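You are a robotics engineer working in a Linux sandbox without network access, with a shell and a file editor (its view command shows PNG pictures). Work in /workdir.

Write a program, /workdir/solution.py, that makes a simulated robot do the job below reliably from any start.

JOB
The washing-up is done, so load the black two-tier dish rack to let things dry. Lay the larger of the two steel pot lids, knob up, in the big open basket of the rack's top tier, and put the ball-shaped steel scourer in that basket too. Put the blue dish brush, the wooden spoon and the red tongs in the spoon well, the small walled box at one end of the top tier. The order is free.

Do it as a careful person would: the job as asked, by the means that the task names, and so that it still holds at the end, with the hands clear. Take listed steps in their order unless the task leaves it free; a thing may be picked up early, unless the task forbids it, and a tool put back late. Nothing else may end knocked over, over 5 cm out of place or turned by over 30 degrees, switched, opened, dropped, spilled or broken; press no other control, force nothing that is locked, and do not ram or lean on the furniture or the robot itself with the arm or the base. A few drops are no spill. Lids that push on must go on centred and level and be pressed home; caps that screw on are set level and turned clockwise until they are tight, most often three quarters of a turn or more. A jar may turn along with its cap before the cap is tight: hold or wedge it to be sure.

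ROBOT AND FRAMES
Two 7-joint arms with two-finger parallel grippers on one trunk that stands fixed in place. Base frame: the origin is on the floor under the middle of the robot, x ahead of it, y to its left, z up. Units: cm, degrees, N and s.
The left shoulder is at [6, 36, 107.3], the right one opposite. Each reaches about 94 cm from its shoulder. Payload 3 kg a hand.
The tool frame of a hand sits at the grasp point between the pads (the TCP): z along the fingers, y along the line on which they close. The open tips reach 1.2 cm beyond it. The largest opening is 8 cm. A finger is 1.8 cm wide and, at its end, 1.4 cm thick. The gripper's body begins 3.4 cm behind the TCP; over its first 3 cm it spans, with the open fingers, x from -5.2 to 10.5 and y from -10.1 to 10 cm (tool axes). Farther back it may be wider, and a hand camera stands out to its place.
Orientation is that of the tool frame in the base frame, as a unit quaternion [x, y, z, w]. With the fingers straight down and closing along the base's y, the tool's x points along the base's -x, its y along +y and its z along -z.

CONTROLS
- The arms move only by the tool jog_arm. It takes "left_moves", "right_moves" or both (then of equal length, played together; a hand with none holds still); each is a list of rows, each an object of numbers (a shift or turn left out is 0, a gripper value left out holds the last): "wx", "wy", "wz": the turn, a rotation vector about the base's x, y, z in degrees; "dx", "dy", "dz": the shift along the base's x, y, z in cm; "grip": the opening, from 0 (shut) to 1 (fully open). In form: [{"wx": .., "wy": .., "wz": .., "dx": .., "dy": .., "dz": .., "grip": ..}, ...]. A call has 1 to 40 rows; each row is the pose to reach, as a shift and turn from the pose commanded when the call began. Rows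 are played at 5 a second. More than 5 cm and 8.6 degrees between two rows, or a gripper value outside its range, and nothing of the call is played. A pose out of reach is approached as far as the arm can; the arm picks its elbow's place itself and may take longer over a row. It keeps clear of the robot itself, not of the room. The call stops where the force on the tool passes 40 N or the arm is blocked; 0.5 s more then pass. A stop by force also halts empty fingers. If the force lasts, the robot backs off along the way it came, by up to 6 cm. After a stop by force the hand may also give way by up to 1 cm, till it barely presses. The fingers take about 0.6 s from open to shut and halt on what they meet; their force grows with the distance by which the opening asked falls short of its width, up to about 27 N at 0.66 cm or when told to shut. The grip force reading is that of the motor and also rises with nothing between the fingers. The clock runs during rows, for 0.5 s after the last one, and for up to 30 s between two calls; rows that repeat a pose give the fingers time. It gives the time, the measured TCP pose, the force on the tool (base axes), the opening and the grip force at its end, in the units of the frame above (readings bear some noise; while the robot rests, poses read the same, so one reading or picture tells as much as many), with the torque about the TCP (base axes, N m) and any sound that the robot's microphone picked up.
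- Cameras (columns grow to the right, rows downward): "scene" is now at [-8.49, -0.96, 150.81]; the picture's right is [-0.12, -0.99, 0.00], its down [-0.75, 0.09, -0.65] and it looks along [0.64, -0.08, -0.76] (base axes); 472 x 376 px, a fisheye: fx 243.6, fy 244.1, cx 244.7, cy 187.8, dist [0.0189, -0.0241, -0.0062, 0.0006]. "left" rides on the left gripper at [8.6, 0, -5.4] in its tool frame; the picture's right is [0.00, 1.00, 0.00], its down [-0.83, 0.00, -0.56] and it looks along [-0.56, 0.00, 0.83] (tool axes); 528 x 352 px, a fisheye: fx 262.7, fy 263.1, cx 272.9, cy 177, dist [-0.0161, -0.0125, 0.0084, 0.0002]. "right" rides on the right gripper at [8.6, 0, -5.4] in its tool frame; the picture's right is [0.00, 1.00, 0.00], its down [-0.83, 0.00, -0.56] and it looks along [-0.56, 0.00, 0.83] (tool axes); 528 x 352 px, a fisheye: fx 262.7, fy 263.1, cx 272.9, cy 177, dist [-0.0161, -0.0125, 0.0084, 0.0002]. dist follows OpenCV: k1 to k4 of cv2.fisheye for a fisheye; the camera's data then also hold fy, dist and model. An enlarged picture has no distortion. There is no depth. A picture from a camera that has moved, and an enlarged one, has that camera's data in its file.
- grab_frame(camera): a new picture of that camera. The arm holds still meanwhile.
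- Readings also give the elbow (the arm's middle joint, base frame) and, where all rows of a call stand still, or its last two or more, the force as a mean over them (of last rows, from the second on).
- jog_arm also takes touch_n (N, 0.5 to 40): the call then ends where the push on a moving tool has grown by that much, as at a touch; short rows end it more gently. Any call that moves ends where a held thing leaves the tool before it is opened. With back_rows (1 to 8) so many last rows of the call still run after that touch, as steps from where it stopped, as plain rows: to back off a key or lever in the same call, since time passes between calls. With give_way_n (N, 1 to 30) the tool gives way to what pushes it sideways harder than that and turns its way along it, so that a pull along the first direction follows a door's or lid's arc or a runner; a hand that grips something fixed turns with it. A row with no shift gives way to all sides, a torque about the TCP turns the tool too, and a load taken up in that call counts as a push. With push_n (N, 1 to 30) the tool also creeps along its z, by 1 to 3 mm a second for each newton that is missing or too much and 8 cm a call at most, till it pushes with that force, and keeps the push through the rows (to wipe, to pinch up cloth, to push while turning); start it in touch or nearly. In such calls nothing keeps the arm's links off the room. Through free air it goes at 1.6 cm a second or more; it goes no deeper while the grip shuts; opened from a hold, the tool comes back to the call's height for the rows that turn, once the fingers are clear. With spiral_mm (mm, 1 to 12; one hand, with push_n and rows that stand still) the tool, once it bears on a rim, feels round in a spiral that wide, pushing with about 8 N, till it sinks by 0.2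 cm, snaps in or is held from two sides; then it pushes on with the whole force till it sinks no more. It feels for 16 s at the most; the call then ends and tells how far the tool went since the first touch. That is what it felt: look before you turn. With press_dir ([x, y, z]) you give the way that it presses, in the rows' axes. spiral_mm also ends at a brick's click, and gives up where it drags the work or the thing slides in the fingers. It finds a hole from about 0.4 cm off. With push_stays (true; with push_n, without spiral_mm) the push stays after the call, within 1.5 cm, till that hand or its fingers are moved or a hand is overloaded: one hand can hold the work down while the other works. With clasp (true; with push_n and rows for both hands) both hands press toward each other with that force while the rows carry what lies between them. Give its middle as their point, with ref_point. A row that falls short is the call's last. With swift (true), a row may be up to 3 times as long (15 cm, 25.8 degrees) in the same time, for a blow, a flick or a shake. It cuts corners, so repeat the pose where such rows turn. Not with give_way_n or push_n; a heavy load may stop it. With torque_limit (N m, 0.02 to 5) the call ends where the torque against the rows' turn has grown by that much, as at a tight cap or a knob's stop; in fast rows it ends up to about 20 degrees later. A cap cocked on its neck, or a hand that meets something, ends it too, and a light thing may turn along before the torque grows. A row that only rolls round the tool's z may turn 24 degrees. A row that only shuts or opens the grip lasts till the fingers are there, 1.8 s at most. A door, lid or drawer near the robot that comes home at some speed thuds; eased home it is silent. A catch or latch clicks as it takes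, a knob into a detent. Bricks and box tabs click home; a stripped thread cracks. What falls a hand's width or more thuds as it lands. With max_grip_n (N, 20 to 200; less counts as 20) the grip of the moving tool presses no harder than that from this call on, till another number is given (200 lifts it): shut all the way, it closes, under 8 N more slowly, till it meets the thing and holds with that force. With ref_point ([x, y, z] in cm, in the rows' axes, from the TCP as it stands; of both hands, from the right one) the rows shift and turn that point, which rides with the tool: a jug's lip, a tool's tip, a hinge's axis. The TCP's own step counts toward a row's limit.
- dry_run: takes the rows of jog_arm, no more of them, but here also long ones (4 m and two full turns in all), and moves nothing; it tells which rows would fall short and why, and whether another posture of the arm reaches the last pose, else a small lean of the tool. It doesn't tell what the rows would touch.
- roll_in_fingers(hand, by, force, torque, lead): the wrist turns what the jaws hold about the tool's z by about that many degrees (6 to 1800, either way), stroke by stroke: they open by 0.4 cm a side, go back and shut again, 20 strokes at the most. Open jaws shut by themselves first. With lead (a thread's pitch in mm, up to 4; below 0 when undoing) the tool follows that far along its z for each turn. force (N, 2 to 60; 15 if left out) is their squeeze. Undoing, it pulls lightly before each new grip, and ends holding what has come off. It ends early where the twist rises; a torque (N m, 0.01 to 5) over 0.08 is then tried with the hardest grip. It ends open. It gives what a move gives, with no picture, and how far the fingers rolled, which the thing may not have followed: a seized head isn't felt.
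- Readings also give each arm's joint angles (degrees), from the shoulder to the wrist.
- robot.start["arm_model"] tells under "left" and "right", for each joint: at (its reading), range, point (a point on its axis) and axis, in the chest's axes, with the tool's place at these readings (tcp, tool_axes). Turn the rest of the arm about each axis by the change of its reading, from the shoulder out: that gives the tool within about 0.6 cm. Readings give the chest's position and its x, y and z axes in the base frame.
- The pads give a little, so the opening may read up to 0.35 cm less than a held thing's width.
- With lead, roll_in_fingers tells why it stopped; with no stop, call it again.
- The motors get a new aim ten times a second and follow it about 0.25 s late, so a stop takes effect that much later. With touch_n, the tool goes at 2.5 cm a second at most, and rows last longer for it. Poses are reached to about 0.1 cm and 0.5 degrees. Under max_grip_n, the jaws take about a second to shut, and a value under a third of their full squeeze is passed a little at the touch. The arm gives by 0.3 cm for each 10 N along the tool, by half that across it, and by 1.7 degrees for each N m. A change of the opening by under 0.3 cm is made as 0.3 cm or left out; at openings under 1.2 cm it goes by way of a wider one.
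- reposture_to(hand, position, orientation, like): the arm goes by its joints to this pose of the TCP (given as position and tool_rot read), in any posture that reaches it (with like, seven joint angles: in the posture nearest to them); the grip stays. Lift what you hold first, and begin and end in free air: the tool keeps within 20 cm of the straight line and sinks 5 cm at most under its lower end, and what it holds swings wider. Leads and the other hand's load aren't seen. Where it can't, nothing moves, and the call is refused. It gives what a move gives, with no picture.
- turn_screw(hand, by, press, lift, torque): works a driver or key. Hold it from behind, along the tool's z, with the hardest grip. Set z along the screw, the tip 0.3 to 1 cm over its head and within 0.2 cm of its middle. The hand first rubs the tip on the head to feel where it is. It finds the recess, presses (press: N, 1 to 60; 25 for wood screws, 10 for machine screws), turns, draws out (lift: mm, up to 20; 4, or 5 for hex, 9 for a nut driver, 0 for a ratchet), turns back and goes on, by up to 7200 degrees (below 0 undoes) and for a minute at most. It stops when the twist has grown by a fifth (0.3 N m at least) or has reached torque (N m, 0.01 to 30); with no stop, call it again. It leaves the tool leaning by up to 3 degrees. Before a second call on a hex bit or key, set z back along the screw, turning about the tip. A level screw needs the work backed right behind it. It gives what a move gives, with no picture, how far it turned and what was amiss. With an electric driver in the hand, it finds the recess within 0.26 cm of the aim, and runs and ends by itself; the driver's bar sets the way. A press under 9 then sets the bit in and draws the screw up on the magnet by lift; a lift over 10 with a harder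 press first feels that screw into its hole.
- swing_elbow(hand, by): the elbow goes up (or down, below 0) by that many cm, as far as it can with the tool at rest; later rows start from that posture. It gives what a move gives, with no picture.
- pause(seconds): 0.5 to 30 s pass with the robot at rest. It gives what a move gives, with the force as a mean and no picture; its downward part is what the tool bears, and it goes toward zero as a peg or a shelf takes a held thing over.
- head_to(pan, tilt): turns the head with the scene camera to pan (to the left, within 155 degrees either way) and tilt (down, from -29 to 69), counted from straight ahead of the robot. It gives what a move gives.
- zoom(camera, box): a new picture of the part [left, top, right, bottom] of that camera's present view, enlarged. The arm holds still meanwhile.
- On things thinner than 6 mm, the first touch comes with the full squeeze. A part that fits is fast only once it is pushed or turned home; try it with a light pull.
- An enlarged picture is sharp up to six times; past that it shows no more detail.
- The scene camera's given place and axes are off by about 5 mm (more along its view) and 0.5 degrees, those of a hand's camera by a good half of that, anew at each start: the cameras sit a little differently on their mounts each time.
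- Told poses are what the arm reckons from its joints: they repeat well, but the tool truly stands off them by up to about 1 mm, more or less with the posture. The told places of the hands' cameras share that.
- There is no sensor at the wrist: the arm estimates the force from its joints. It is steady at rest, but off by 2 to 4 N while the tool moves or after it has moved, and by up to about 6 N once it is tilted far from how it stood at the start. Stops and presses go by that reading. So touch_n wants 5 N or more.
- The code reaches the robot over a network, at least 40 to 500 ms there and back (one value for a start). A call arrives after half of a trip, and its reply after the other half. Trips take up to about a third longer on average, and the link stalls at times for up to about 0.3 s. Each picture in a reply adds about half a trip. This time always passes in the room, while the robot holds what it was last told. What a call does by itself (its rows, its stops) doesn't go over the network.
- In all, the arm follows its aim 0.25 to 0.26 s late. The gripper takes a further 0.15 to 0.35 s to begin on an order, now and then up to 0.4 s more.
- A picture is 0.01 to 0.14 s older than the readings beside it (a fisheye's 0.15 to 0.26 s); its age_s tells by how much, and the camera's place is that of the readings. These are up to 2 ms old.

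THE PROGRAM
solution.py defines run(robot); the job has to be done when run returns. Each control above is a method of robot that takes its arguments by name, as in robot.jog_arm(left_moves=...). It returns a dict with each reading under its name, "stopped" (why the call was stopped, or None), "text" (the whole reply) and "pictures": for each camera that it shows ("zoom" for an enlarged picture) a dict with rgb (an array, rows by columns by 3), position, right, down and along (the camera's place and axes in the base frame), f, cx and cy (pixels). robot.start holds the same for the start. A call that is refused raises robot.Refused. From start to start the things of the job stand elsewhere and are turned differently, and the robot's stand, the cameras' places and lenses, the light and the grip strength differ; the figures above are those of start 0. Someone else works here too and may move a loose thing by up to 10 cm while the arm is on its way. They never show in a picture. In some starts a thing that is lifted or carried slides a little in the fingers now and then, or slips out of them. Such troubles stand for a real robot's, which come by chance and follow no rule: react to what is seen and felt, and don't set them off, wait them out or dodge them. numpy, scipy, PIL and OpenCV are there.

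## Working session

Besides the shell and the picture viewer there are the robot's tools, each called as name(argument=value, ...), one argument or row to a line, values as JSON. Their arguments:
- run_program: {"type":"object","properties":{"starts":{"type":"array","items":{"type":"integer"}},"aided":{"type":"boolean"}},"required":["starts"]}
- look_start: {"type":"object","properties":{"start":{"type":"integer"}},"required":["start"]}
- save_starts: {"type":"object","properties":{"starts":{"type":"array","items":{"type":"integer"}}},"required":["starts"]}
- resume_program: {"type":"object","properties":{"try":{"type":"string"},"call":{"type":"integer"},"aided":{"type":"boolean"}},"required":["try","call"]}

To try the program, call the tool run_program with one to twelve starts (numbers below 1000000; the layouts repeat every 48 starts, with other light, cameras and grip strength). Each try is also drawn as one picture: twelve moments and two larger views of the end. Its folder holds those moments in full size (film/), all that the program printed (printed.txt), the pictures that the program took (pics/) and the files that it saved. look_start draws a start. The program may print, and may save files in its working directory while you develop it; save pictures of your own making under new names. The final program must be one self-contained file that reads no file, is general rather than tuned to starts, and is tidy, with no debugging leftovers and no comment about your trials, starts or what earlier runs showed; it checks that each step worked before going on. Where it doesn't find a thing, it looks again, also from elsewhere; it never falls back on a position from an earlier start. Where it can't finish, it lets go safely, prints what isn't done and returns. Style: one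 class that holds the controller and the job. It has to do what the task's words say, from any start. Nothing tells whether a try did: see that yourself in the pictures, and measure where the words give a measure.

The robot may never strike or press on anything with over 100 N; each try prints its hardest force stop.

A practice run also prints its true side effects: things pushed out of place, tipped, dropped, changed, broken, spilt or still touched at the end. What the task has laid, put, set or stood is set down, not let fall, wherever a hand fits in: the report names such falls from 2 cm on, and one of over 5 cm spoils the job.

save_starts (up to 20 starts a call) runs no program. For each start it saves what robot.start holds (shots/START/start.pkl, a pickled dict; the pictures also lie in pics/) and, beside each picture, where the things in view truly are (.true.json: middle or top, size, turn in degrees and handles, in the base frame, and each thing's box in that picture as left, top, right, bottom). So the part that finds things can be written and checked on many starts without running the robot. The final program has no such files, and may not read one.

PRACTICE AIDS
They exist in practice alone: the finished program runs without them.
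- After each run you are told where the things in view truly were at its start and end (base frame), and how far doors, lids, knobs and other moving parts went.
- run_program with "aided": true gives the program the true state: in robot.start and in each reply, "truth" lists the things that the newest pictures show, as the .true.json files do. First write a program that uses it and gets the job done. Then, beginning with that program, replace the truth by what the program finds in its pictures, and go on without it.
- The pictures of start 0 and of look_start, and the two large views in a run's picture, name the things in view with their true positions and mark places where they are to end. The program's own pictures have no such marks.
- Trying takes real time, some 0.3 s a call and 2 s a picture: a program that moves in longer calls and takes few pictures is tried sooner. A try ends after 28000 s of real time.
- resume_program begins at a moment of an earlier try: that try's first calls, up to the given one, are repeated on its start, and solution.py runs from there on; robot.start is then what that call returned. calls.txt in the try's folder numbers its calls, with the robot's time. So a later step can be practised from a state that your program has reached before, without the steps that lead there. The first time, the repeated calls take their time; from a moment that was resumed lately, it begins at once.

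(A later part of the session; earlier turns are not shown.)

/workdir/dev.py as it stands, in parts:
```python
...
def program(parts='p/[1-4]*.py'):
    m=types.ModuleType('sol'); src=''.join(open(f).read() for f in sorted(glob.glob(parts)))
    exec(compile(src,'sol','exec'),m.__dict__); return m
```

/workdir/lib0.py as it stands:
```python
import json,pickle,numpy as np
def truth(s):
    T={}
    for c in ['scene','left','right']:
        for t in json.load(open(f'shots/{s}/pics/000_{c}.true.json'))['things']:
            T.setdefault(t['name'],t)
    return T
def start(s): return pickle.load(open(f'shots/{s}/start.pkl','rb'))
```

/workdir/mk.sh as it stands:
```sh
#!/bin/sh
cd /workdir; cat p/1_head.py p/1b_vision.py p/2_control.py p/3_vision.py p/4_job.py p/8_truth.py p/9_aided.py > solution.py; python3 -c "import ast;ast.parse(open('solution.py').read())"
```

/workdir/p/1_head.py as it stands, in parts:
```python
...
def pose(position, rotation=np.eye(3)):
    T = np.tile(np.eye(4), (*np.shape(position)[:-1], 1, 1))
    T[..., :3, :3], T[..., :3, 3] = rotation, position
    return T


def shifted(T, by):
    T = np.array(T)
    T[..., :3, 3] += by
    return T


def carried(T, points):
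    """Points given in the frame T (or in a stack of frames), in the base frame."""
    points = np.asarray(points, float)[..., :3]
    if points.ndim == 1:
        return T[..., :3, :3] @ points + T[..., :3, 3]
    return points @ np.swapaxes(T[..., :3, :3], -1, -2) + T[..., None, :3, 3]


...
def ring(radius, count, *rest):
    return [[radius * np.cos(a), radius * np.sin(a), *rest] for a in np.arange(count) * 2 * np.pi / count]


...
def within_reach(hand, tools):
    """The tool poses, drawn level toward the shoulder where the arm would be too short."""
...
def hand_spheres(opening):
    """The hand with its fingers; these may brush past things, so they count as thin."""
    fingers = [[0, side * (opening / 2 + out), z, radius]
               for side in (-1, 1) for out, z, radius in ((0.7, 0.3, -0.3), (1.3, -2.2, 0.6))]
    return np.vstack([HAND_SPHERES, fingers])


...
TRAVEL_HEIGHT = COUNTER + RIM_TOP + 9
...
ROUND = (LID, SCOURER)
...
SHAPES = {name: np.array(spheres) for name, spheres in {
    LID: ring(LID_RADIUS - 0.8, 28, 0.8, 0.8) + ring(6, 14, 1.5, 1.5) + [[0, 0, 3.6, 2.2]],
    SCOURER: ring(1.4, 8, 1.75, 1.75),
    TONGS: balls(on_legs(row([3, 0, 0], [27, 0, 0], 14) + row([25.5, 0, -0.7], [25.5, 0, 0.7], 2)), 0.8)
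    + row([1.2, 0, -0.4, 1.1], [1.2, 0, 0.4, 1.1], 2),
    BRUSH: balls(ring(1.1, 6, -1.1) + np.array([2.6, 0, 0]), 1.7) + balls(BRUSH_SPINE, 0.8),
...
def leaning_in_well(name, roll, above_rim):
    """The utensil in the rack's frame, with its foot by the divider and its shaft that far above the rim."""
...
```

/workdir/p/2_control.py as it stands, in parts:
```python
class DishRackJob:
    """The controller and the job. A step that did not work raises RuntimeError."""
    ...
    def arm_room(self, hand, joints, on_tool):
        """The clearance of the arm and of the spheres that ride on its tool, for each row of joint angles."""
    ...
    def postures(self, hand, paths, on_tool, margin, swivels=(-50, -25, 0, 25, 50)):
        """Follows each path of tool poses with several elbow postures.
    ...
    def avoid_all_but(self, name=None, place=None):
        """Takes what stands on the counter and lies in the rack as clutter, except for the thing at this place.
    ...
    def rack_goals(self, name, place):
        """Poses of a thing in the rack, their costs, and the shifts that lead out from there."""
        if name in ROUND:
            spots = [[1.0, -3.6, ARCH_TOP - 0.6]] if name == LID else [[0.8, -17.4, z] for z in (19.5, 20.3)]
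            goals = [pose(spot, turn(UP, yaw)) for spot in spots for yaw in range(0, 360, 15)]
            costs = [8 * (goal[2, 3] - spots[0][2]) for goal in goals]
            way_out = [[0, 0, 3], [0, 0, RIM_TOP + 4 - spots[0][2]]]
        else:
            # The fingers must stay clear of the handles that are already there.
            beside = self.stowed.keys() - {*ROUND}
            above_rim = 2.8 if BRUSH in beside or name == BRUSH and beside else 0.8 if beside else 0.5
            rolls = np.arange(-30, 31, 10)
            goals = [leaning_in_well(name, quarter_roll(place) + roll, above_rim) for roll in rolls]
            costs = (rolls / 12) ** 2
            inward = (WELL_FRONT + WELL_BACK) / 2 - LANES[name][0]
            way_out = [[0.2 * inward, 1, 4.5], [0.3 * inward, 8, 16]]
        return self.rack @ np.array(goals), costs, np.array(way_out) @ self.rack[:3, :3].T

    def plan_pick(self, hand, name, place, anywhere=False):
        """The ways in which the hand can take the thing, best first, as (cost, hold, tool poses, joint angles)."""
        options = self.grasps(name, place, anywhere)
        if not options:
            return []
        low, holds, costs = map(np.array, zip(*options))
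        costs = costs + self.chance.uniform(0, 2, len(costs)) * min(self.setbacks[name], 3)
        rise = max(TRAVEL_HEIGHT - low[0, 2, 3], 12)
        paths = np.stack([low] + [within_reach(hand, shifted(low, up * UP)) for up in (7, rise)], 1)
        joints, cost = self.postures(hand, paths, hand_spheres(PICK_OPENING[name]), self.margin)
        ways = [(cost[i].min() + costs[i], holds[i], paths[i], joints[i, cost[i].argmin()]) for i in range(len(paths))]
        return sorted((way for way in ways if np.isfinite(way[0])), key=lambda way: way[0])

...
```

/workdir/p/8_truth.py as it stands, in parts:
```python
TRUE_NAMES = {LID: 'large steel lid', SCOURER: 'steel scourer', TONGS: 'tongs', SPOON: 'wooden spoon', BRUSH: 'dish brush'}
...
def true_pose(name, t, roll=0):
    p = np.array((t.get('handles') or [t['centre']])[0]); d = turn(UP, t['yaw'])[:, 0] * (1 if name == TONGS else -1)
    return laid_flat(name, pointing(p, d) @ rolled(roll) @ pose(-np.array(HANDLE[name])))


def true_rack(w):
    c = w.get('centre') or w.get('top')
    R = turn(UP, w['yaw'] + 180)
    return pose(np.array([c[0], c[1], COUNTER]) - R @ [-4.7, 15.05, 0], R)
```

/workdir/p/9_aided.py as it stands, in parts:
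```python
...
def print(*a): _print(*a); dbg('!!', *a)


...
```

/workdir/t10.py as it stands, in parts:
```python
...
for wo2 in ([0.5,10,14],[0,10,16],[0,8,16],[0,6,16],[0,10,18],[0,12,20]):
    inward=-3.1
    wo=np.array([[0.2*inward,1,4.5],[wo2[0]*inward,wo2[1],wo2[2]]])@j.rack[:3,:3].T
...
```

```bash
cd /workdir; cat p/3_vision.py p/4_job.py
```

```text
    # Seeing

    def picture(self, camera):
        """An undistorted picture, with its colours set off against those of the counter."""
        box = [100, 0, 450, 350] if camera in HANDS else [105, 50, 385, 330]
        view = make_view(self.robot.zoom(camera=camera, box=box)['pictures']['zoom'])
        if camera in HANDS:
            hide_fingers(view, self.tool(camera), self.width(camera))
        if self.rack is not None and camera not in self.granite:
            side = -1 if camera == 'right' else 1
            strip = carried(self.rack, grid(range(-10, 16), side * np.arange(36, 60), 0).reshape(-1, 3))
            tones = sample(view, np.dstack([view['tone'], view['clear']]), strip)[0]
            if (tones[:, 3] > 0.99).sum() > 60:
                self.granite[camera] = np.median(tones[tones[:, 3] > 0.99, :3], axis=0)
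        view['tone'] -= self.granite.get(camera, np.median(view['tone']))
        return view

    def look_from(self, hand, frame, spot):
        """A picture from above, with the camera at this spot of the frame."""
        stance = frame[:3, :3] @ turn(Y, spot[3]) @ FINGERS_DOWN
        self.go_to(hand, pose(carried(frame, spot[:3]) - stance @ CAMERA_PLACE, stance))
        return self.picture(hand)

    def find_rack(self):
        """Fits the rack's top rim and the well's walls to pictures from high above the counter."""
        self.make_way_for('right')
        places = grid(np.arange(48, 85, 0.7), np.arange(-60, 20, 0.7), COUNTER).reshape(-1, 3)
        poses = np.concatenate([pose(places, turn(UP, yaw)) for yaw in range(-12, 13, 3)])
        for y in (-24, -8, -40):
            view = self.look_from('right', np.eye(4), (50, y, COUNTER + 65, 10))
            rack, rating = best_fit(rater(RACK, [view], outline(RACK)), poses, [0.6, 0.6, 0, 0, 0, 1.5])
            if rating > 0.25:
                self.rack = rack
                self.survey('rack', np.zeros(4))
                return
        raise RuntimeError('the dish rack was not found')

    def survey(self, zone, offset):
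        """Looks at a zone from several sides. This also renews the rack's pose or the relief of the counter."""
        hand, spots, bounds, _ = ZONES[zone]
        self.avoid_all_but()
        self.make_way_for(hand)
        if self.width(hand) < FULL_OPENING - 0.3:
            self.grip(hand, FULL_OPENING)
        views = [self.look_from(hand, self.rack, np.add(spot, offset)) for spot in spots]
        if zone == 'rack':
            steps = grid(np.arange(-6, 6.1, 0.6), np.arange(-6, 6.1, 0.6), 0, 0, 0, range(-12, 13, 3)).reshape(-1, 6)
            rate = rater(RACK, views, outline(RACK))
            rack, rating = best_fit(rate, nudged(self.rack, steps, np.zeros(3)), [0.4, 0.4, 0, 0, 0, 1])
            if rating > 0.2:
                self.rack = rack
        else:
            relief = measure_relief(views, self.rack[:2, 3] + bounds, COUNTER + np.arange(0, 14, 0.5))
            self.relief[zone] = relief[self.rack_gap(relief) > 2]
        return views

    def zone_of(self, point):
        x, y, z = carried(np.linalg.inv(self.rack), point)
        return 'rack' if abs(y) < RIM_Y + (9 if z > 14 else 0) else 'left' if y > 0 else 'right'

    def seek(self, name, zone, looks):
        """The pose of the thing if it is in this zone, judged by that many surveys."""
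        surveys = self.surveys.setdefault(zone, [])
        while len(surveys) < looks:
            surveys.append(self.survey(zone, OTHER_SPOTS * len(surveys)))
        _, _, (low, high), heights = ZONES[zone]
        heights = np.array(heights) + (0 if name in ROUND else 1)
        spots = grid(heights, np.arange(low[0], high[0], 0.8), np.arange(low[1], high[1], 0.8))[..., [1, 2, 0]]
        place, rating = locate(name, sum(surveys, []), carried(self.rack, spots.reshape(-1, *spots.shape[2:])))
        if rating < SURE[name] or self.zone_of(carried(place, middle(name))) != zone:
            return None
        flat = laid_flat(name, place)
        if np.abs(np.sort(undersides(name, flat)) - np.sort(undersides(name, place))).max() < 2:
            return flat
        return place if name in ROUND else pointing(place[:3, 3], place[:3, 0]) @ rolled(quarter_roll(place))

    def find(self, name):
        """The pose of a thing. It is sought where it is likely to be, then elsewhere, then from other spots too.

        What seems to lie badly in the rack gets a second look before the hands disturb it.
        """
        for looks, zone in product((1, 2), sorted(ZONES, key=lambda zone: zone != self.likely_zone[name])):
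            place = self.seek(name, zone, looks)
            if place is not None and zone == 'rack' and not self.is_stowed(name, place):
                place = self.seek(name, zone, 2)
            if place is not None:
                self.likely_zone[name] = zone
                return place
        raise RuntimeError('it was not found')

    def recheck(self, hand, name, place):
        """Looks at the thing from close by, and returns the small level move that corrects its pose."""
        view = self.picture(hand)
        look = WIRES if name == SCOURER else name
        model = outline(look)
        model = model[sample(view, cv2.erode(view['clear'], np.ones((25, 25)), borderValue=0),
                             carried(place, model))[0] > 0.99]
        in_view = model[model[:, 3] > 0, 3].sum()
        if in_view < 0.15:
            return np.eye(4)
        model[:, 3] /= in_view
        rate = rater(look, [view], model)
        centre = pose(carried(place, model[:, :3].mean(0)))

        def rate_move(moved):
            return rate(moved @ np.linalg.inv(centre) @ place) - 0.02 * ((moved - centre)[:, :3] ** 2).sum((1, 2))

        moved = refine(rate_move, centre, [0.5, 0.5, 0, 0, 0, 0 if name in ROUND else 1])
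        if rate_move(moved[None])[0] < 0.35 or np.linalg.norm((moved - centre)[:3, 3]) > 1.6:
            raise RuntimeError('it is no longer where it was seen')
        return moved @ np.linalg.inv(centre)

    def watch_well(self):
        """Turns the head to where utensils are held before they go into the well, and notes the counter's colour."""
        x, y, z = carried(self.rack, [-5, 28, 28]) - self.robot.start['pictures']['scene']['position']
        self.command('head_to', pan=float(np.degrees(np.arctan2(y, x))),
                     tilt=float(np.degrees(np.arctan2(-z, np.hypot(x, y)))))
        self.picture('scene')

    def measure_hold(self, hand, name, hold):
        """The tool's pose in the frame of the utensil, which may have slid along or swung between the pads."""
        rate = rater(name, [self.picture('scene')], outline(name))
        steps = grid(range(-8, 9), 0, range(-2, 3), 0, range(-80, 81, 4), 0).reshape(-1, 6)
        tool = self.tool(hand)
        seen, rating = best_fit(lambda moved: rate(moved @ np.linalg.inv(hold)), nudged(tool, steps, np.zeros(3)),
                                [0.5, 0, 0.5, 0, 2, 0])
        if rating < 0.3:
            return hold
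        change = np.linalg.inv(seen) @ tool
        return pose((hold @ change - hold)[0, 3] * X) @ hold @ pose([0, 0, 0], change[:3, :3])

    def is_stowed(self, name, place):
        local = np.linalg.inv(self.rack) @ place
        x, y, z = carried(local, middle(name))
        if name == LID:
            return abs(x - 1) < 3.5 and -13 < y < -1.5 and TIER_FLOOR < z < ARCH_TOP + 1.6 and local[2, 2] > 0.99
        if name == SCOURER:
            return abs(x) < 12 and -21.5 < y < DIVIDER_Y - 1 and TIER_FLOOR - 3 < z < ARCH_TOP + 1.5
        ends = carried(local, [X, (LENGTH[name] - 1) * X])
        end_x, end_y, end_z = ends[ends[:, 2].argmin()]
        return (WELL_FRONT - 2 < end_x < WELL_BACK + 0.7 and DIVIDER_Y - 1.5 < end_y < RIM_Y - 2
                and TIER_FLOOR - 4 < end_z < 24.5)

    # Handling

    def is_holding(self, hand, name):
        low, high = HELD_WIDTH[name]
        return low < self.width(hand) < high and self.state[f'{hand}_finger_force'] > 5

    def check_held(self, hand, name):
        if not self.is_holding(hand, name):
            raise RuntimeError(f'it is not in the fingers (opening {self.width(hand)} cm)')

    def feel_to(self, hand, goal, tolerance=0.6, speed=4):
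        """Moves on gently, and fails if the hand meets something before the goal."""
        for _ in range(2):
            if self.jog(hand, goal, speed, touch_n=8) < tolerance:
                return
        raise RuntimeError(f'the {hand} hand met something on its way')

    def pick(self, name, place, plan):
        hand, (low, hover, high) = plan['hand'], plan['pick']
        self.travel(hand, plan['pick_joints'][2])
        self.grip(hand, self.pick_opening(name, place, plan['hold'][0, 3]))
        self.jog(hand, hover)
        low = self.recheck(hand, name, place) @ low
        self.jog(hand, shifted(low, 4.5 * UP))
        self.feel_to(hand, low)
        for _ in range(2):
            if self.state['stopped']:
                self.jog(hand, shifted(self.tool(hand), 0.12 * UP))
            self.grip(hand, 0)
            if not self.state['stopped']:
                break
        self.check_held(hand, name)
        for goal in (hover, high)[:plan['stage']]:
            self.jog(hand, goal, 10)
            self.check_held(hand, name)

    def carry(self, name, place, plan):
        """Brings the held thing above its goal. Returns the plan, made anew if a utensil has shifted on the way."""
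        hand = plan['hand']
        self.reposture(hand, plan['put_joints'][plan['stage']])
        self.check_held(hand, name)
        if name in ROUND or not plan['into_rack']:
            return plan
        hold = self.measure_hold(hand, name, plan['hold'])
        if np.linalg.norm((np.linalg.inv(hold) - np.linalg.inv(plan['hold']))[:3, 3]) < 1.5:
            return plan
        here = (0, hold, None, np.tile(self.joints(hand), (3, 1)))
        anew = self.plan_move(hand, name, [here], *self.rack_goals(name, place))
        if not anew:
            raise RuntimeError('it has shifted in the fingers')
        self.reposture(hand, anew['put_joints'][2])
        self.check_held(hand, name)
        return dict(anew, into_rack=True)

    def set_down(self, hand, name, path, early, sink=0.8):
        """Lowers the held thing until it touches, at most so much earlier than planned, lets go and draws back."""
        low, near, high = path
        self.feel_to(hand, near)
        self.check_held(hand, name)
        if self.jog(hand, shifted(low, -sink * UP), 1.5, touch_n=6) > sink + early:
            self.feel_to(hand, shifted(low, -sink * UP), sink + early, 1.5)
        self.grip(hand, self.width(hand) + RELEASE_SLACK[name])
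        self.jog(hand, within_reach(hand, shifted(self.tool(hand), 4.5 * UP)), 4, touch_n=10)
        self.jog(hand, high)

    def move(self, name, place, plan):
        """Picks the thing up and sets it down at its goal; if that cannot be done, it goes back to its place."""
        hand, stage, way = plan['hand'], plan['stage'], plan
        self.pick(name, place, plan)
        try:
            way = self.carry(name, place, plan)
            self.set_down(hand, name, way['put'], early=2.5 if name in ROUND else 3.5,
                          sink=0 if name == SCOURER and plan['into_rack'] else 0.8)
        except RuntimeError:
            if self.is_holding(hand, name):
                self.jog(hand, way['put'][stage])
                self.reposture(hand, plan['pick_joints'][stage])
                self.set_down(hand, name, plan['pick'], early=5, sink=0.3)
            raise

    def push(self, name, place, plan):
        hand, (_, hover, begin, end, after, high) = plan['hand'], plan['push']
        self.travel(hand, plan['joints'][0])
        self.jog(hand, hover)
        correction = self.recheck(hand, name, place)
        self.grip(hand, 0)
        self.feel_to(hand, correction @ begin)
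        self.feel_to(hand, correction @ end, 3)
        self.jog(hand, after)
        self.jog(hand, high)

    def back_off(self, hand, name):
        """Lets go of whatever the hand may hold and raises it."""
        self.grip(hand, self.width(hand) + RELEASE_SLACK[name])
        now = self.tool(hand)
        self.jog(hand, within_reach(hand, shifted(now, max(TRAVEL_HEIGHT + 3 - now[2, 3], 0) * UP)))

    # The job

    def take_step(self, name, place):
        plan = self.plan_step(name, place)
        hand = plan['hand']
        self.steps[name] += 1
        self.surveys.clear()
        self.make_way_for(hand)
        try:
            if 'push' in plan:
                self.push(name, place, plan)
            else:
                self.move(name, place, plan)
                self.likely_zone[name] = self.zone_of(plan['put'][0][:3, 3])
        except RuntimeError as setback:
            print(f'{name}: {setback}')
            self.setbacks[name] += 1
            self.likely_zone[name] = self.zone_of(self.tool(hand)[:3, 3])
            self.back_off(hand, name)

    def stow(self, name):
        """Takes steps with the thing until it is seen in its place in the rack."""
        self.stowed.pop(name, None)
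        place = self.find(name)
        while not self.is_stowed(name, place):
            if self.steps[name] >= MOST_STEPS:
                raise RuntimeError('it could not be put in its place')
            self.take_step(name, place)
            place = self.find(name)
        self.stowed[name] = place

    def load_rack(self):
        """Goes through the things until a whole round has needed no handling. Returns what is not done, and why."""
        while True:
            undone, steps_before = {}, sum(self.steps.values())
            for name in THINGS:
                try:
                    self.stow(name)
                except RuntimeError as reason:
                    undone[name] = reason
            if sum(self.steps.values()) == steps_before:
                return undone

    def run(self):
        try:
            self.find_rack()
            self.watch_well()
            undone = self.load_rack()
        except RuntimeError as reason:
            undone = dict.fromkeys(THINGS, reason)
        for hand in HANDS:
            try:
                self.park(hand)
            except RuntimeError as reason:
                undone[f'drawing back the {hand} hand'] = reason
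        for what, reason in undone.items():
            print(f'Not done: {what}: {reason}')
        if not undone:
            print('The rack is loaded.')
```

```bash
cd /workdir; cat p/8_truth.py p/9_aided.py; cat t8.py; cat mkx.sh; cat dev.py
```

```text
TRUE_NAMES = {LID: 'large steel lid', SCOURER: 'steel scourer', TONGS: 'tongs', SPOON: 'wooden spoon', BRUSH: 'dish brush'}
HANDLE = {SPOON: [20.85, 0, 0], BRUSH: [19, 0, 0], TONGS: [11.4, 0, 0], LID: [0, 0, 5], SCOURER: [0, 0, 1.75]}


def true_pose(name, t, roll=0):
    p = np.array((t.get('handles') or [t['centre']])[0]); d = turn(UP, t['yaw'])[:, 0] * (1 if name == TONGS else -1)
    return laid_flat(name, pointing(p, d) @ rolled(roll) @ pose(-np.array(HANDLE[name])))


def true_rack(w):
    c = w.get('centre') or w.get('top')
    R = turn(UP, w['yaw'] + 180)
    return pose(np.array([c[0], c[1], COUNTER]) - R @ [-4.7, 15.05, 0], R)


import pickle, time
DBG = open('debug.txt', 'w')
_print = print
def dbg(*a): _print(*a, file=DBG, flush=True)
def print(*a): _print(*a); dbg('!!', *a)


class Tap:
    """Counts calls, logs replies and keeps the newest truth."""
    def __init__(self, robot):
        self.r, self.start, self.Refused, self.n, self.truth, self.fresh = robot, robot.start, robot.Refused, 0, {}, []
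        self.note(robot.start)

    def note(self, reply):
        if reply.get('pictures'): self.shot = reply['pictures'].get('zoom')
        if reply.get('truth') is not None and reply.get('pictures'):
            self.fresh = [t['name'] for t in reply['truth']]
            for t in reply['truth']: self.truth[t['name']] = t

    def __getattr__(self, name):
        def call(**kw):
            self.n += 1
            reply = getattr(self.r, name)(**kw); self.note(reply)
            extra = [l for l in reply['text'].split('\n') if not l.startswith(('left_', 'right_', 'chest', 'head', 'time_s')) and 'joints allow' not in l and l.strip() and not l.startswith('stops so far')]
            if name in ('jog_arm', 'reposture_to') and (reply.get('stopped') or extra):
                h = kw.get('hand') or ('left' if 'left_moves' in kw else 'right')
                why = (reply.get('stopped') or '').split('): ')[-1][:45].replace('the force on the tool changed by as much as w', 'touch')
                dbg('   #%d %s t=%.0f %s w%s' % (self.n, name[:4], reply['time_s'], reply[h + '_position'], reply[h + '_gripper_width']), why, *[e[:150] for e in extra if not e.startswith('stopped')])
            return reply
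        return call


class Logged(DishRackJob):
    def __init__(self, robot):
        super().__init__(Tap(robot)); self.log = []; self.tag = 'rack wide'
        np.set_printoptions(precision=1, suppress=True, linewidth=200)

    def say(self, *a): dbg('#%d t=%.0f' % (self.robot.n, self.state['time_s']), *a)

    def picture(self, camera):
        view = super().picture(camera); shot = self.robot.shot; hand = camera if camera in HANDS else getattr(self, 'busy', 'left')
        self.log.append(dict(tag=self.tag, n=self.robot.n, hand=camera, tool=self.tool(hand), width=self.width(hand), truth=dict(self.robot.truth), fresh=self.robot.fresh,
                             rack=self.rack, extra=getattr(self, 'extra', None), granite=self.granite.get(camera),
                             shot={k: v for k, v in shot.items() if k != 'rgb'}, png=cv2.imencode('.png', np.asarray(shot['rgb']))[1]))
        return view

    def survey(self, zone, offset):
        self.tag = 'survey %s %d' % (zone, self.robot.n)
        views = super().survey(zone, offset); w = self.robot.truth.get('dish rack spoon well'); self.tag = 'other'
        if zone == 'rack':
            now = np.r_[self.rack[:2, 3], np.degrees(np.arcsin(self.rack[1, 0]))]
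            if np.abs(now - getattr(self, 'told', 0)).max() > 0.5:
                self.told = now; self.say('rack', now, *(['true', true_rack(w)[:2, 3], w['yaw']] if w else []))
        return views

    def off(self, name, place):
        t = self.robot.truth.get(TRUE_NAMES[name])
        return 'err %s' % (carried(place, HANDLE[name]) - (t.get('handles') or [t['centre']])[0]) if t else ''

    def find(self, name):
        try: place = super().find(name)
        except RuntimeError: self.say('NOT FOUND', name, self.robot.truth.get(TRUE_NAMES[name], {}).get('centre')); raise
        t = self.robot.truth.get(TRUE_NAMES[name]); ok = self.is_stowed(name, place)
        if not (ok and name in getattr(self, 'said', {})):
            self.say('found', name, self.in_rack_frame(name, place), 'dir', place[:3, 0] if name not in ROUND else place[:3, 2], 'roll', quarter_roll(place), self.off(name, place),
                     *(['STOWED', carried(np.linalg.inv(self.rack), t['centre']) if t else '', t and t['tilt']] if ok else []))
        if ok: self.said = {**getattr(self, 'said', {}), name: 1}
        return place

    def recheck(self, hand, name, place):
        self.tag = 'hover ' + name; self.extra = place
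        move = super().recheck(hand, name, place)
        dbg('   hover', carried(move @ place, HANDLE[name]) - carried(place, HANDLE[name]), self.off(name, move @ place))
        return move

    def measure_hold(self, hand, name, hold):
        self.tag = 'held ' + name; self.extra = hold; self.busy = hand
        new = super().measure_hold(hand, name, hold)
        dbg('   held w', self.width(hand), 'foot moved', np.linalg.inv(new)[:3, 3] - np.linalg.inv(hold)[:3, 3], self.off(name, self.tool(hand) @ np.linalg.inv(hold)), self.off(name, self.tool(hand) @ np.linalg.inv(new)))
        return new

    def grip(self, hand, opening):
        before = self.width(hand); super().grip(hand, opening)
        if self.tool(hand)[2, 3] < 112 and opening > 7 and before > 3: dbg('   opened', before, '->', self.width(hand), self.state[f'{hand}_finger_force'], 'y', self.tool(hand)[:3, 1])

    def plan_step(self, name, place):
        t0 = time.time(); plan = super().plan_step(name, place)
        kind = 'push' if 'push' in plan else 'direct' if plan['into_rack'] else 'relay'
        dbg('   plan', plan['hand'], kind, 'm', self.margin, 'cost %.1f' % plan['cost'], 'hold', plan.get('hold', np.eye(4))[:3, 3], 'z', (plan.get('pick') if kind != 'push' else plan['push'][2:])[0][:3, 2], *(['put', plan['put'][0][:3, 3]] if kind != 'push' else []), '%.0fs' % (time.time() - t0))
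        return plan


def run(robot):
    job = Logged(robot)
    try:
        job.run()
    finally:
        pickle.dump(job.log, open('log.pkl', 'wb'))
from lib0 import *
import dev,time,sys,os
m=dev.program('p/[128]*.py'); np.set_printoptions(precision=1,suppress=True,linewidth=200)
class R: start={}
names=[n for n in m.THINGS if sys.argv[1] in n or sys.argv[1]=='all']
for s in map(int,sys.argv[2:]):
    T=truth(s); j=m.DishRackJob(R); j.rack=m.true_rack(T['dish rack spoon well'])
    off=j.rack[:3,3]-[63.65,-24.85,86]
    j.relief={'left':np.array([np.array(p)+c for c,r,z in [((105,31,0),11.8,94),((85,52.5,0),5,90),((88,10,0),2,91),((84.6,-72.4,0),8.4,90.5)] for p in m.ring(r+.7,60,z)])+off}
    for n in names:
        if m.TRUE_NAMES[n] not in T: continue
        P=m.true_pose(n,T[m.TRUE_NAMES[n]],int(os.environ.get('ROLL',0))); t=time.time()
        j.stowed={k:j.rack@(m.pose([1,-3.6,22.2]) if k==m.LID else m.pose([1,-17.5,17.6]) if k==m.SCOURER else m.shifted(m.leaning_in_well(k,0,0),[0,-0.8,0])) for k in m.THINGS[:m.THINGS.index(n)]}
        h='%d %s %-12s'%(s,off[:2].round(),n)
        try: p=j.plan_step(n,P)
        except RuntimeError: print(h,'NONE',(P[:3,3]-off)[:2],P[:2,0]); continue
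        h+=' %s m%.1f cost %.1f %.1fs'%(p['hand'],j.margin,p['cost'],time.time()-t)
        if 'push' in p: print(h,'PUSH',p['push'][2][:2,3]-off[:2],p['push'][3][:2,3]-off[:2],p['push'][2][:3,2],j.arm_room(p['hand'],p['joints'],m.hand_spheres(0)).min().round(1)); continue
        room=[j.arm_room(p['hand'],p[k],m.hand_spheres(3)).min().round(1) for k in('pick_joints','put_joints')]
        G=p['put'][0]@np.linalg.inv(p['hold'])
        print(h,'DIRECT' if p['into_rack'] else 'RELAY%d'%p['stage'],'room',*room,'hold',p['hold'][:3,3],'z',p['pick'][0][:3,2],p['put'][0][:3,2],'' if p['into_rack'] else (G[:2,3]-off[:2],G[:2,0]))
#!/bin/sh
cd /workdir; ./mk.sh; cat x/$1.py >> solution.py
"""offline helpers: load program parts as a module, truth -> poses"""
import glob,types,sys,numpy as np
def program(parts='p/[1-4]*.py'):
    m=types.ModuleType('sol'); src=''.join(open(f).read() for f in sorted(glob.glob(parts)))
    exec(compile(src,'sol','exec'),m.__dict__); return m
```

```bash
cd /workdir; sed -i 's/inward=-3.1/inward=-0.5/; s/for wo2 in (.*):/for wo2 in ([0.3,8,16],[0,6,18],[0,8,20],[0,4,18],[0,10,18],[0,4,22]):/' t10.py; python3 t10.py 0 2>&1 | cut -c1-230
```

```text
75
[[-0.1 -1.  -0.3 -4.3]
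 [ 0.7  0.1 -0.7  8.9]
 [ 0.7 -0.2  0.7 18.9]
 [ 0.   0.   0.   1. ]]
0.0 [19.  -0.   0.1] [ 0.2 -0.  -1. ] [-1.  -0.  -0.2] [0 0 0 0 0 0 0] [0 0 0 0 0 0 0] [0 1 1 1 1 1 1] [2.2 2.3 2.3 2.4 2.5 2.5 2.1] [ 57.9  -2.8 118.6]
0.0 [19.  -0.   0.1] [ 0.2 -0.  -1. ] [ 1.  -0.   0.2] [1 1 0 0 0 0 0] [1 1 0 0 0 0 0] [1 1 1 1 1 1 1] [2.8 3.8 4.8 5.4 4.7 3.5 2.2] [ 57.9  -2.8 118.6]
0.0 [19.   0.   0.1] [ 0.  0. -1.] [-1.  0.  0.] [0 0 0 0 0 0 0] [0 0 0 0 0 0 0] [0 1 1 1 0 0 0] [2.9 3.2 3.4 3.5 3.5 3.5 2.9] [ 57.9  -2.8 118.6]
0.0 [19.   0.   0.1] [ 0.  0. -1.] [ 1. -0. -0.] [1 1 1 0 0 0 0] [1 1 0 0 0 0 0] [1 1 1 1 1 1 1] [3.5 4.5 5.1 5.4 5.1 4.2 2.9] [ 57.9  -2.8 118.6]
0.1 [19.  -0.   0.2] [-0.1 -0.  -1. ] [-1.  -0.   0.1] [0 0 0 0 0 0 0] [0 0 0 0 0 0 0] [0 0 0 0 0 0 0] [3.3 4.5 4.7 4.8 4.8 4.7 3.5] [ 57.8  -2.9 118.7]
0.1 [19.  -0.   0.2] [-0.1 -0.  -1. ] [ 1.  -0.  -0.1] [1 1 1 0 0 0 0] [1 1 1 0 0 0 0] [1 1 1 1 1 1 1] [4.1 4.8 5.1 5.5 5.1 4.8 3.5] [ 57.8  -2.9 118.7]
0.3 [19.1  0.   0.3] [-0.3  0.  -1. ] [-1.  -0.   0.3] [0 0 0 0 0 0 0] [0 0 0 0 0 0 0] [0 0 0 0 0 0 0] [4.2 4.9 5.2 5.5 5.2 5.1 4.2] [ 57.8  -2.9 118.8]
0.3 [19.1  0.   0.3] [-0.3  0.  -1. ] [ 1.  -0.  -0.3] [1 1 1 1 0 0 0] [1 1 1 0 0 0 0] [1 1 1 1 1 1 1] [4.7 4.9 5.2 5.5 5.2 5.1 4.2] [ 57.8  -2.9 118.8]
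0.4 [19.2 -0.   0.3] [-0.4  0.  -0.9] [-0.9  0.   0.4] [0 0 0 0 0 0 0] [0 0 0 0 0 0 0] [0 0 0 0 0 0 0] [4.8 4.9 5.3 5.6 5.3 5.1 4.8] [ 57.8  -2.9 118.9]
0.7 [17.5  0.  -0.1] [ 0.2 -0.  -1. ] [-1.  -0.  -0.2] [0 0 0 0 0 0 0] [0 0 0 0 0 0 0] [0 1 1 1 1 1 0] [0.8 0.9 0.9 1.  1.1 1.2 1. ] [ 58.   -3.8 117.5]
0.7 [17.5  0.  -0.1] [ 0.2 -0.  -1. ] [ 1.  -0.   0.2] [1 1 0 0 0 0 0] [1 1 0 0 0 0 0] [1 1 1 1 1 1 1] [1.8 2.7 3.7 4.2 3.9 2.4 1. ] [ 58.   -3.8 117.5]
0.7 [17.5  0.  -0. ] [ 0.  0. -1.] [-1.  0.  0.] [0 0 0 0 0 0 0] [0 0 0 0 0 0 0] [0 0 1 0 0 0 0] [1.5 1.7 1.9 2.  2.  2.  1.7] [ 58.   -3.8 117.5]
75
[[-0.1 -1.  -0.3 -4.3]
 [ 0.7  0.1 -0.7  8.9]
 [ 0.7 -0.2  0.7 18.9]
 [ 0.   0.   0.   1. ]]
0.0 [19.  -0.   0.1] [ 0.2 -0.  -1. ] [-1.  -0.  -0.2] [0 0 0 0 0 0 0] [0 0 0 0 0 0 0] [0 1 1 1 1 1 1] [2.  2.2 2.3 2.1 1.8 1.6 1.2] [ 57.9  -2.8 118.6]
0.0 [19.  -0.   0.1] [ 0.2 -0.  -1. ] [ 1.  -0.   0.2] [1 1 0 0 0 0 0] [1 1 0 0 0 0 0] [1 1 1 1 1 1 1] [2.  2.2 2.5 2.1 1.8 1.6 1.2] [ 57.9  -2.8 118.6]
0.0 [19.   0.   0.1] [ 0.  0. -1.] [-1.  0.  0.] [0 0 0 0 0 0 0] [0 0 0 0 0 0 0] [0 1 1 1 0 0 0] [2.  2.2 2.5 2.1 1.8 1.6 1.2] [ 57.9  -2.8 118.6]
0.0 [19.   0.   0.1] [ 0.  0. -1.] [ 1. -0. -0.] [1 1 1 0 0 0 0] [1 1 0 0 0 0 0] [1 1 1 1 1 1 1] [2.  2.2 2.5 2.1 1.8 1.6 1.2] [ 57.9  -2.8 118.6]
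0.1 [19.  -0.   0.2] [-0.1 -0.  -1. ] [-1.  -0.   0.1] [0 0 0 0 0 0 0] [0 0 0 0 0 0 0] [0 0 0 0 0 0 0] [2.1 2.2 2.6 2.2 1.8 1.6 1.2] [ 57.8  -2.9 118.7]
0.1 [19.  -0.   0.2] [-0.1 -0.  -1. ] [ 1.  -0.  -0.1] [1 1 1 0 0 0 0] [1 1 1 0 0 0 0] [1 1 1 1 1 1 1] [2.1 2.2 2.6 2.2 1.8 1.6 1.2] [ 57.8  -2.9 118.7]
0.3 [19.1  0.   0.3] [-0.3  0.  -1. ] [-1.  -0.   0.3] [0 0 0 0 0 0 0] [0 0 0 0 0 0 0] [0 0 0 0 0 0 0] [2.2 2.3 2.6 2.3 1.9 1.7 1.3] [ 57.8  -2.9 118.8]
0.3 [19.1  0.   0.3] [-0.3  0.  -1. ] [ 1.  -0.  -0.3] [1 1 1 1 0 0 0] [1 1 1 0 0 0 0] [1 1 1 1 1 1 1] [2.2 2.3 2.6 2.3 1.9 1.7 1.3] [ 57.8  -2.9 118.8]
0.4 [19.2 -0.   0.3] [-0.4  0.  -0.9] [-0.9  0.   0.4] [0 0 0 0 0 0 0] [0 0 0 0 0 0 0] [0 0 0 0 0 0 0] [2.2 2.4 2.7 2.3 2.  1.8 1.4] [ 57.8  -2.9 118.9]
0.7 [17.5  0.  -0.1] [ 0.2 -0.  -1. ] [-1.  -0.  -0.2] [0 0 0 0 0 0 0] [0 0 0 0 0 0 0] [0 1 1 1 1 1 0] [0.8 0.9 0.9 1.  1.1 1.2 1. ] [ 58.   -3.8 117.5]
0.7 [17.5  0.  -0.1] [ 0.2 -0.  -1. ] [ 1.  -0.   0.2] [1 1 0 0 0 0 0] [1 1 0 0 0 0 0] [1 1 1 1 1 1 1] [1.8 2.  2.3 1.9 1.6 1.4 1. ] [ 58.   -3.8 117.5]
0.7 [17.5  0.  -0. ] [ 0.  0. -1.] [-1.  0.  0.] [0 0 0 0 0 0 0] [0 0 0 0 0 0 0] [0 0 1 0 0 0 0] [1.5 1.7 1.9 1.9 1.6 1.4 1.2] [ 58.   -3.8 117.5]
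----
[0.3, 8, 16] None
[0, 6, 18] None
[0, 8, 20] None
[0, 4, 18] 7.9 [19.   0.1  0.8] [ 0.4  0.7 -0.6] [ 7.6  6.1  4.6  3.1  1.6  0.2  0.2 -0.5 -0.9 -0.9] [ 0.  4. 18.]
[0, 10, 18] None
[0, 4, 22] 7.9 [19.   0.1  0.8] [ 0.4  0.7 -0.6] [ 8.8  7.4  5.6  3.8  2.   0.2  0.2 -0.5 -0.9 -0.9] [-1.6  6.2 22. ]
```

```bash
cd /workdir; python3 - <<'E'
import re
s=open('p/2_control.py').read()
s=s.replace("rise = max(TRAVEL_HEIGHT - low[0, 2, 3], 12)","rise = max(TRAVEL_HEIGHT + (0 if name in ROUND else 8) - low[0, 2, 3], 12)")
s=s.replace("way_out = [[0.2 * inward, 1, 4.5], [0.3 * inward, 8, 16]]","way_out = [[0.2 * inward, 1, 4.5], [0.3 * inward, 6, 19]]")
open('p/2_control.py','w').write(s)
E
(python3 t8.py brush $(seq 0 23) > a.txt &  python3 t8.py brush $(seq 24 47) > b.txt; wait); cat a.txt b.txt | cut -c1-150
```

```text
0 [0. 0.] dish brush   left m1.0 cost 5.5 5.0s RELAY1 room 1.6 4.8 hold [15.   0.   0.4] z [ 0.2  0.2 -1. ] [-0.   0.2 -1. ] (array([76.6, 22.2]), arr
1 [-0. -5.] dish brush   left m1.0 cost 5.8 6.2s RELAY1 room 1.5 4.8 hold [15.   0.   0.4] z [ 0.2  0.2 -1. ] [-0.   0.2 -1. ] (array([76.6, 22.2]), a
2 [0. 0.] dish brush   left m1.0 cost 5.5 5.1s RELAY1 room 1.6 4.8 hold [15.   0.   0.4] z [ 0.2  0.2 -1. ] [-0.   0.2 -1. ] (array([76.6, 22.2]), arr
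3 [5. 0.] dish brush   left m1.0 cost 6.5 6.3s RELAY1 room 1.5 3.5 hold [15.   0.   0.4] z [ 0.2  0.2 -1. ] [-0.2  0.2 -1. ] (array([80.2, 22.1]), arr
4 [5. 0.] dish brush   left m1.0 cost 6.5 6.2s RELAY1 room 1.5 3.5 hold [15.   0.   0.4] z [ 0.2  0.2 -1. ] [-0.2  0.2 -1. ] (array([80.2, 22.1]), arr
5 [-0.  0.] dish brush   left m1.0 cost 5.9 5.4s RELAY1 room 1.5 4.8 hold [15.   0.   0.4] z [ 0.2  0.2 -1. ] [-0.   0.2 -1. ] (array([76.6, 22.2]), a
6 [-0.  0.] dish brush   left m1.0 cost 5.9 5.5s RELAY1 room 1.5 4.8 hold [15.   0.   0.4] z [ 0.2  0.2 -1. ] [-0.   0.2 -1. ] (array([76.6, 22.2]), a
7 [5. 0.] dish brush   left m1.0 cost 6.1 6.7s RELAY1 room 1.6 3.5 hold [15.   0.   0.4] z [ 0.2  0.2 -1. ] [-0.2  0.2 -1. ] (array([80.2, 22.1]), arr
8 [5. 5.] dish brush   left m1.0 cost 7.0 5.1s RELAY1 room 1.5 4.7 hold [15.   0.   0.4] z [ 0.2 -0.1 -1. ] [ 0.1  0.2 -1. ] (array([80.2, 22.1]), arr
9 [-0.  0.] dish brush   left m1.0 cost 5.9 5.9s RELAY1 room 1.5 4.8 hold [15.   0.   0.4] z [ 0.2  0.2 -1. ] [-0.   0.2 -1. ] (array([76.6, 22.2]), a
10 [-0.  0.] dish brush   left m1.0 cost 5.9 5.7s RELAY1 room 1.5 4.8 hold [15.   0.   0.4] z [ 0.2  0.2 -1. ] [-0.   0.2 -1. ] (array([76.6, 22.2]), 
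11 [ 0. -5.] dish brush   left m1.0 cost 9.8 1.6s PUSH [87.3 42. ] [80.7 41.8] [ 0.2  0.2 -1. ] 1.8
12 [-0. -5.] dish brush   left m1.0 cost 13.0 1.6s PUSH [88.3 22.5] [80.9 22.5] [ 0.5 -0.2 -0.9] 1.6
13 [0. 0.] dish brush   left m1.0 cost 5.5 5.6s RELAY1 room 1.6 4.8 hold [15.   0.   0.4] z [ 0.2  0.2 -1. ] [-0.   0.2 -1. ] (array([76.6, 22.2]), ar
14 [ 5. -5.] dish brush   left m1.0 cost 8.1 0.6s DIRECT room 4.8 2.6 hold [19.1  0.2  0.9] z [ 0.2  0.2 -1. ] [ 0.4  0.6 -0.7] 
15 [0. 0.] dish brush   left m1.0 cost 5.5 5.7s RELAY1 room 1.6 4.8 hold [15.   0.   0.4] z [ 0.2  0.2 -1. ] [-0.   0.2 -1. ] (array([76.6, 22.2]), ar
16 [-0. -5.] dish brush   left m1.0 cost 5.8 7.3s RELAY1 room 1.5 4.8 hold [15.   0.   0.4] z [ 0.2  0.2 -1. ] [-0.   0.2 -1. ] (array([76.6, 22.2]), 
17 [-0.  0.] dish brush   left m1.0 cost 10.7 1.9s PUSH [87.1 20.8] [79.7 21.6] [ 0.2 -0.2 -1. ] 1.6
18 [-0. -5.] dish brush   left m1.0 cost 5.8 7.1s RELAY1 room 1.5 4.8 hold [15.   0.   0.4] z [ 0.2  0.2 -1. ] [-0.   0.2 -1. ] (array([76.6, 22.2]), 
19 [0. 0.] dish brush   left m1.0 cost 5.5 6.1s RELAY1 room 1.6 4.8 hold [15.   0.   0.4] z [ 0.2  0.2 -1. ] [-0.   0.2 -1. ] (array([76.6, 22.2]), ar
20 [0. 0.] dish brush   left m1.0 cost 5.5 5.9s RELAY1 room 1.6 4.8 hold [15.   0.   0.4] z [ 0.2  0.2 -1. ] [-0.   0.2 -1. ] (array([76.6, 22.2]), ar
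21 [-0.  0.] dish brush   left m1.0 cost 5.9 5.9s RELAY1 room 1.5 4.8 hold [15.   0.   0.4] z [ 0.2  0.2 -1. ] [-0.   0.2 -1. ] (array([76.6, 22.2]), 
22 [0. 0.] dish brush   left m1.0 cost 5.5 5.7s RELAY1 room 1.6 4.8 hold [15.   0.   0.4] z [ 0.2  0.2 -1. ] [-0.   0.2 -1. ] (array([76.6, 22.2]), ar
23 [-0.  0.] dish brush   left m1.0 cost 5.9 5.9s RELAY1 room 1.5 4.8 hold [15.   0.   0.4] z [ 0.2  0.2 -1. ] [-0.   0.2 -1. ] (array([76.6, 22.2]), 
24 [ 0. -5.] dish brush   left m1.0 cost 5.5 6.2s RELAY1 room 1.6 4.8 hold [15.   0.   0.4] z [ 0.2  0.2 -1. ] [-0.   0.2 -1. ] (array([76.6, 22.2]), 
25 [-0.  0.] dish brush   left m1.0 cost 5.9 5.4s RELAY1 room 1.5 4.8 hold [15.   0.   0.4] z [ 0.2  0.2 -1. ] [-0.   0.2 -1. ] (array([76.6, 22.2]), 
26 [0. 0.] dish brush   left m1.0 cost 5.5 5.2s RELAY1 room 1.6 4.8 hold [15.   0.   0.4] z [ 0.2  0.2 -1. ] [-0.   0.2 -1. ] (array([76.6, 22.2]), ar
27 [-0.  0.] dish brush   left m1.0 cost 5.9 5.4s RELAY1 room 1.5 4.8 hold [15.   0.   0.4] z [ 0.2  0.2 -1. ] [-0.   0.2 -1. ] (array([76.6, 22.2]), 
28 [5. 0.] dish brush   left m1.0 cost 6.5 6.5s RELAY1 room 1.5 3.5 hold [15.   0.   0.4] z [ 0.2  0.2 -1. ] [-0.2  0.2 -1. ] (array([80.2, 22.1]), ar
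29 [0. 0.] dish brush   left m1.0 cost 16.4 0.1s DIRECT room 1.1 3.3 hold [20.6 -0.2  1. ] z [ 0.2  0.2 -1. ] [ 0.1  0.6 -0.8] 
30 [5. 5.] dish brush   left m1.0 cost 7.0 5.0s RELAY1 room 1.5 4.7 hold [15.   0.   0.4] z [ 0.2 -0.1 -1. ] [ 0.1  0.2 -1. ] (array([80.2, 22.1]), ar
31 [0. 0.] dish brush   left m1.0 cost 5.5 5.4s RELAY1 room 1.6 4.8 hold [15.   0.   0.4] z [ 0.2  0.2 -1. ] [-0.   0.2 -1. ] (array([76.6, 22.2]), ar
32 [0. 0.] dish brush   left m1.0 cost 5.6 0.6s DIRECT room 4.6 2.5 hold [19.1  0.   0.3] z [ 0.4  0.  -0.9] [ 0.1  0.5 -0.9] 
33 [0. 0.] dish brush   left m1.0 cost 5.5 5.6s RELAY1 room 1.6 4.8 hold [15.   0.   0.4] z [ 0.2  0.2 -1. ] [-0.   0.2 -1. ] (array([76.6, 22.2]), ar
34 [-0. -5.] dish brush   left m1.0 cost 5.8 7.0s RELAY1 room 1.5 4.8 hold [15.   0.   0.4] z [ 0.2  0.2 -1. ] [-0.   0.2 -1. ] (array([76.6, 22.2]), 
35 [-0.  0.] dish brush   left m1.0 cost 5.9 6.2s RELAY1 room 1.5 4.8 hold [15.   0.   0.4] z [ 0.2  0.2 -1. ] [-0.   0.2 -1. ] (array([76.6, 22.2]), 
36 [0. 0.] dish brush   left m1.0 cost 5.5 5.7s RELAY1 room 1.6 4.8 hold [15.   0.   0.4] z [ 0.2  0.2 -1. ] [-0.   0.2 -1. ] (array([76.6, 22.2]), ar
37 [5. 0.] dish brush   left m1.0 cost 6.1 7.2s RELAY1 room 1.6 3.5 hold [15.   0.   0.4] z [ 0.2  0.2 -1. ] [-0.2  0.2 -1. ] (array([80.2, 22.1]), ar
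38 [5. 0.] dish brush   left m1.0 cost 6.1 7.0s RELAY1 room 1.6 3.5 hold [15.   0.   0.4] z [ 0.2  0.2 -1. ] [-0.2  0.2 -1. ] (array([80.2, 22.1]), ar
39 [-0.  0.] dish brush   left m1.0 cost 5.9 6.0s RELAY1 room 1.5 4.8 hold [15.   0.   0.4] z [ 0.2  0.2 -1. ] [-0.   0.2 -1. ] (array([76.6, 22.2]), 
40 [ 0. -5.] dish brush   left m1.0 cost 17.6 1.7s PUSH [90.7 44.9] [76.8 43.3] [ 0.5  0.2 -0.9] 1.2
41 [-0.  0.] dish brush   left m1.0 cost 5.9 6.2s RELAY1 room 1.5 4.8 hold [15.   0.   0.4] z [ 0.2  0.2 -1. ] [-0.   0.2 -1. ] (array([76.6, 22.2]), 
42 [-0. -5.] dish brush   left m1.0 cost 5.8 7.2s RELAY1 room 1.5 4.8 hold [15.   0.   0.4] z [ 0.2  0.2 -1. ] [-0.   0.2 -1. ] (array([76.6, 22.2]), 
43 [ 5. -5.] dish brush   left m1.0 cost 6.4 7.1s RELAY1 room 1.6 4.7 hold [15.   0.   0.4] z [ 0.2 -0.1 -1. ] [ 0.1  0.2 -1. ] (array([80.2, 22.1]), 
44 [-0.  0.] dish brush   left m1.0 cost 5.9 6.2s RELAY1 room 1.5 4.8 hold [15.   0.   0.4] z [ 0.2  0.2 -1. ] [-0.   0.2 -1. ] (array([76.6, 22.2]), 
45 [-0.  0.] dish brush   left m1.0 cost 5.9 5.9s RELAY1 room 1.5 4.8 hold [15.   0.   0.4] z [ 0.2  0.2 -1. ] [-0.   0.2 -1. ] (array([76.6, 22.2]), 
46 [0. 0.] dish brush   left m1.0 cost 5.5 5.8s RELAY1 room 1.6 4.8 hold [15.   0.   0.4] z [ 0.2  0.2 -1. ] [-0.   0.2 -1. ] (array([76.6, 22.2]), ar
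47 [0. 0.] dish brush   left m1.0 cost 5.5 5.8s RELAY1 room 1.6 4.8 hold [15.   0.   0.4] z [ 0.2  0.2 -1. ] [-0.   0.2 -1. ] (array([76.6, 22.2]), ar
```

```bash
cd /workdir; cat > t13.py <<'E'
from lib0 import *
import dev,time,sys,os
m=dev.program('p/[128]*.py'); np.set_printoptions(precision=1,suppress=True,linewidth=220)
class R: start={}
s=int(sys.argv[1]); n=m.BRUSH
T=truth(s); j=m.DishRackJob(R); j.rack=m.true_rack(T['dish rack spoon well'])
P=m.true_pose(n,T[m.TRUE_NAMES[n]],0)
off=j.rack[:3,3]-[63.65,-24.85,86]
j.relief={'left':np.array([np.array(p)+c for c,r,z in [((105,31,0),11.8,94),((85,52.5,0),5,90),((88,10,0),2,91),((84.6,-72.4,0),8.4,90.5)] for p in m.ring(r+.7,60,z)])+off}
j.stowed={k:j.rack@(m.pose([1,-3.6,22.2]) if k==m.LID else m.pose([1,-17.5,17.6]) if k==m.SCOURER else m.shifted(m.leaning_in_well(k,0,0),[0,-0.8,0])) for k in m.THINGS[:m.THINGS.index(n)]}
j.avoid_all_but(n,P)
print(P[:3,3],P[:3,0])
picks=j.plan_pick('left',n,P); print(len(picks))
goals,gc,wo=j.rack_goals(n,P)
for c,hold,path,pj in picks[:14]:
    low=np.array([g@hold for g in goals])
    paths=np.stack([low,m.shifted(low,wo[0]),m.within_reach('left',m.shifted(low,wo[1]))],1)
    jo,co=j.postures('left',paths,m.hand_spheres(2.6),0.3,(-30,0,30))
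    print('%.1f'%c,hold[:3,3],hold[:3,2],hold[:3,0],co.min(1))
    if np.isfinite(co.min()):
        i,k=np.unravel_index(co.argmin(),co.shape)
        load=np.column_stack([m.carried(np.linalg.inv(hold),m.SHAPES[n]),m.SHAPES[n][:,3]])
        way=np.vstack([np.linspace(pj[1],pj[2],8),np.linspace(pj[2],jo[i,k,2],16)])
        print('    ',j.arm_room('left',way,np.vstack([m.HAND_SPHERES,load])))
E
python3 t13.py 0
```

```text
[81.4 18.6 89.2] [-0.   1.  -0.1]
29
3.2 [19.   0.1  0.8] [ 0.  -0.2 -1. ] [-1.  0.  0.] [inf inf inf inf inf inf inf]
3.2 [19.1  0.2  0.9] [-0.1 -0.2 -1. ] [-1.   0.   0.1] [inf inf inf inf inf inf inf]
3.5 [19.3  0.2  1. ] [-0.3 -0.2 -0.9] [-1.   0.   0.3] [inf inf inf inf inf inf inf]
3.7 [18.9  0.1  0.7] [ 0.2 -0.2 -1. ] [1.  0.  0.2] [2.3 1.4 0.7 inf inf inf inf]
     [ 5.   5.   5.   5.   5.   5.   5.   5.   5.   5.   5.   5.   5.   5.   4.3  2.2  0.4 -0.9 -0.7  0.1  1.9  2.7  4.   5. ]
3.7 [18.9  0.1  0.7] [ 0.2 -0.2 -1. ] [-1.  -0.  -0.2] [inf inf inf inf inf inf inf]
3.9 [17.6  0.1  0.7] [-0.1 -0.2 -1. ] [-1.   0.   0.1] [inf inf inf inf inf inf inf]
4.1 [17.5  0.1  0.6] [ 0.  -0.2 -1. ] [ 1. -0.  0.] [2.8 1.5 0.8 inf inf inf inf]
     [ 5.   5.   5.   5.   5.   5.   5.   5.   5.   5.   5.   5.   5.   5.   3.7  1.7  0.1 -1.1 -0.7  0.6  2.4  3.   4.2  5. ]
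4.1 [17.5  0.1  0.6] [ 0.  -0.2 -1. ] [-1.  0.  0.] [inf inf inf inf inf inf inf]
4.1 [17.9  0.1  0.9] [-0.4 -0.2 -0.9] [-0.9  0.1  0.4] [inf inf inf inf inf inf inf]
4.1 [19.2 -0.   0.3] [-0.4  0.  -0.9] [-0.9  0.   0.4] [inf inf inf inf inf inf inf]
4.2 [17.7  0.1  0.8] [-0.3 -0.2 -0.9] [-1.   0.   0.3] [inf inf inf inf inf inf inf]
4.4 [20.5  0.2  0.9] [ 0.  -0.2 -1. ] [-1.  0.  0.] [inf inf inf inf inf inf inf]
4.5 [19.   0.1  0.8] [ 0.  -0.2 -1. ] [ 1. -0.  0.] [1.5 1.2 0.6 inf inf inf inf]
     [ 5.   5.   5.   5.   5.   5.   5.   5.   5.   5.   5.   5.   5.   5.   3.5  1.5  0.  -1.1 -0.7  0.8  2.5  3.1  4.2  5. ]
4.6 [20.3  0.2  0.9] [ 0.2 -0.2 -1. ] [-1.  -0.  -0.2] [inf inf inf inf inf inf inf]
```

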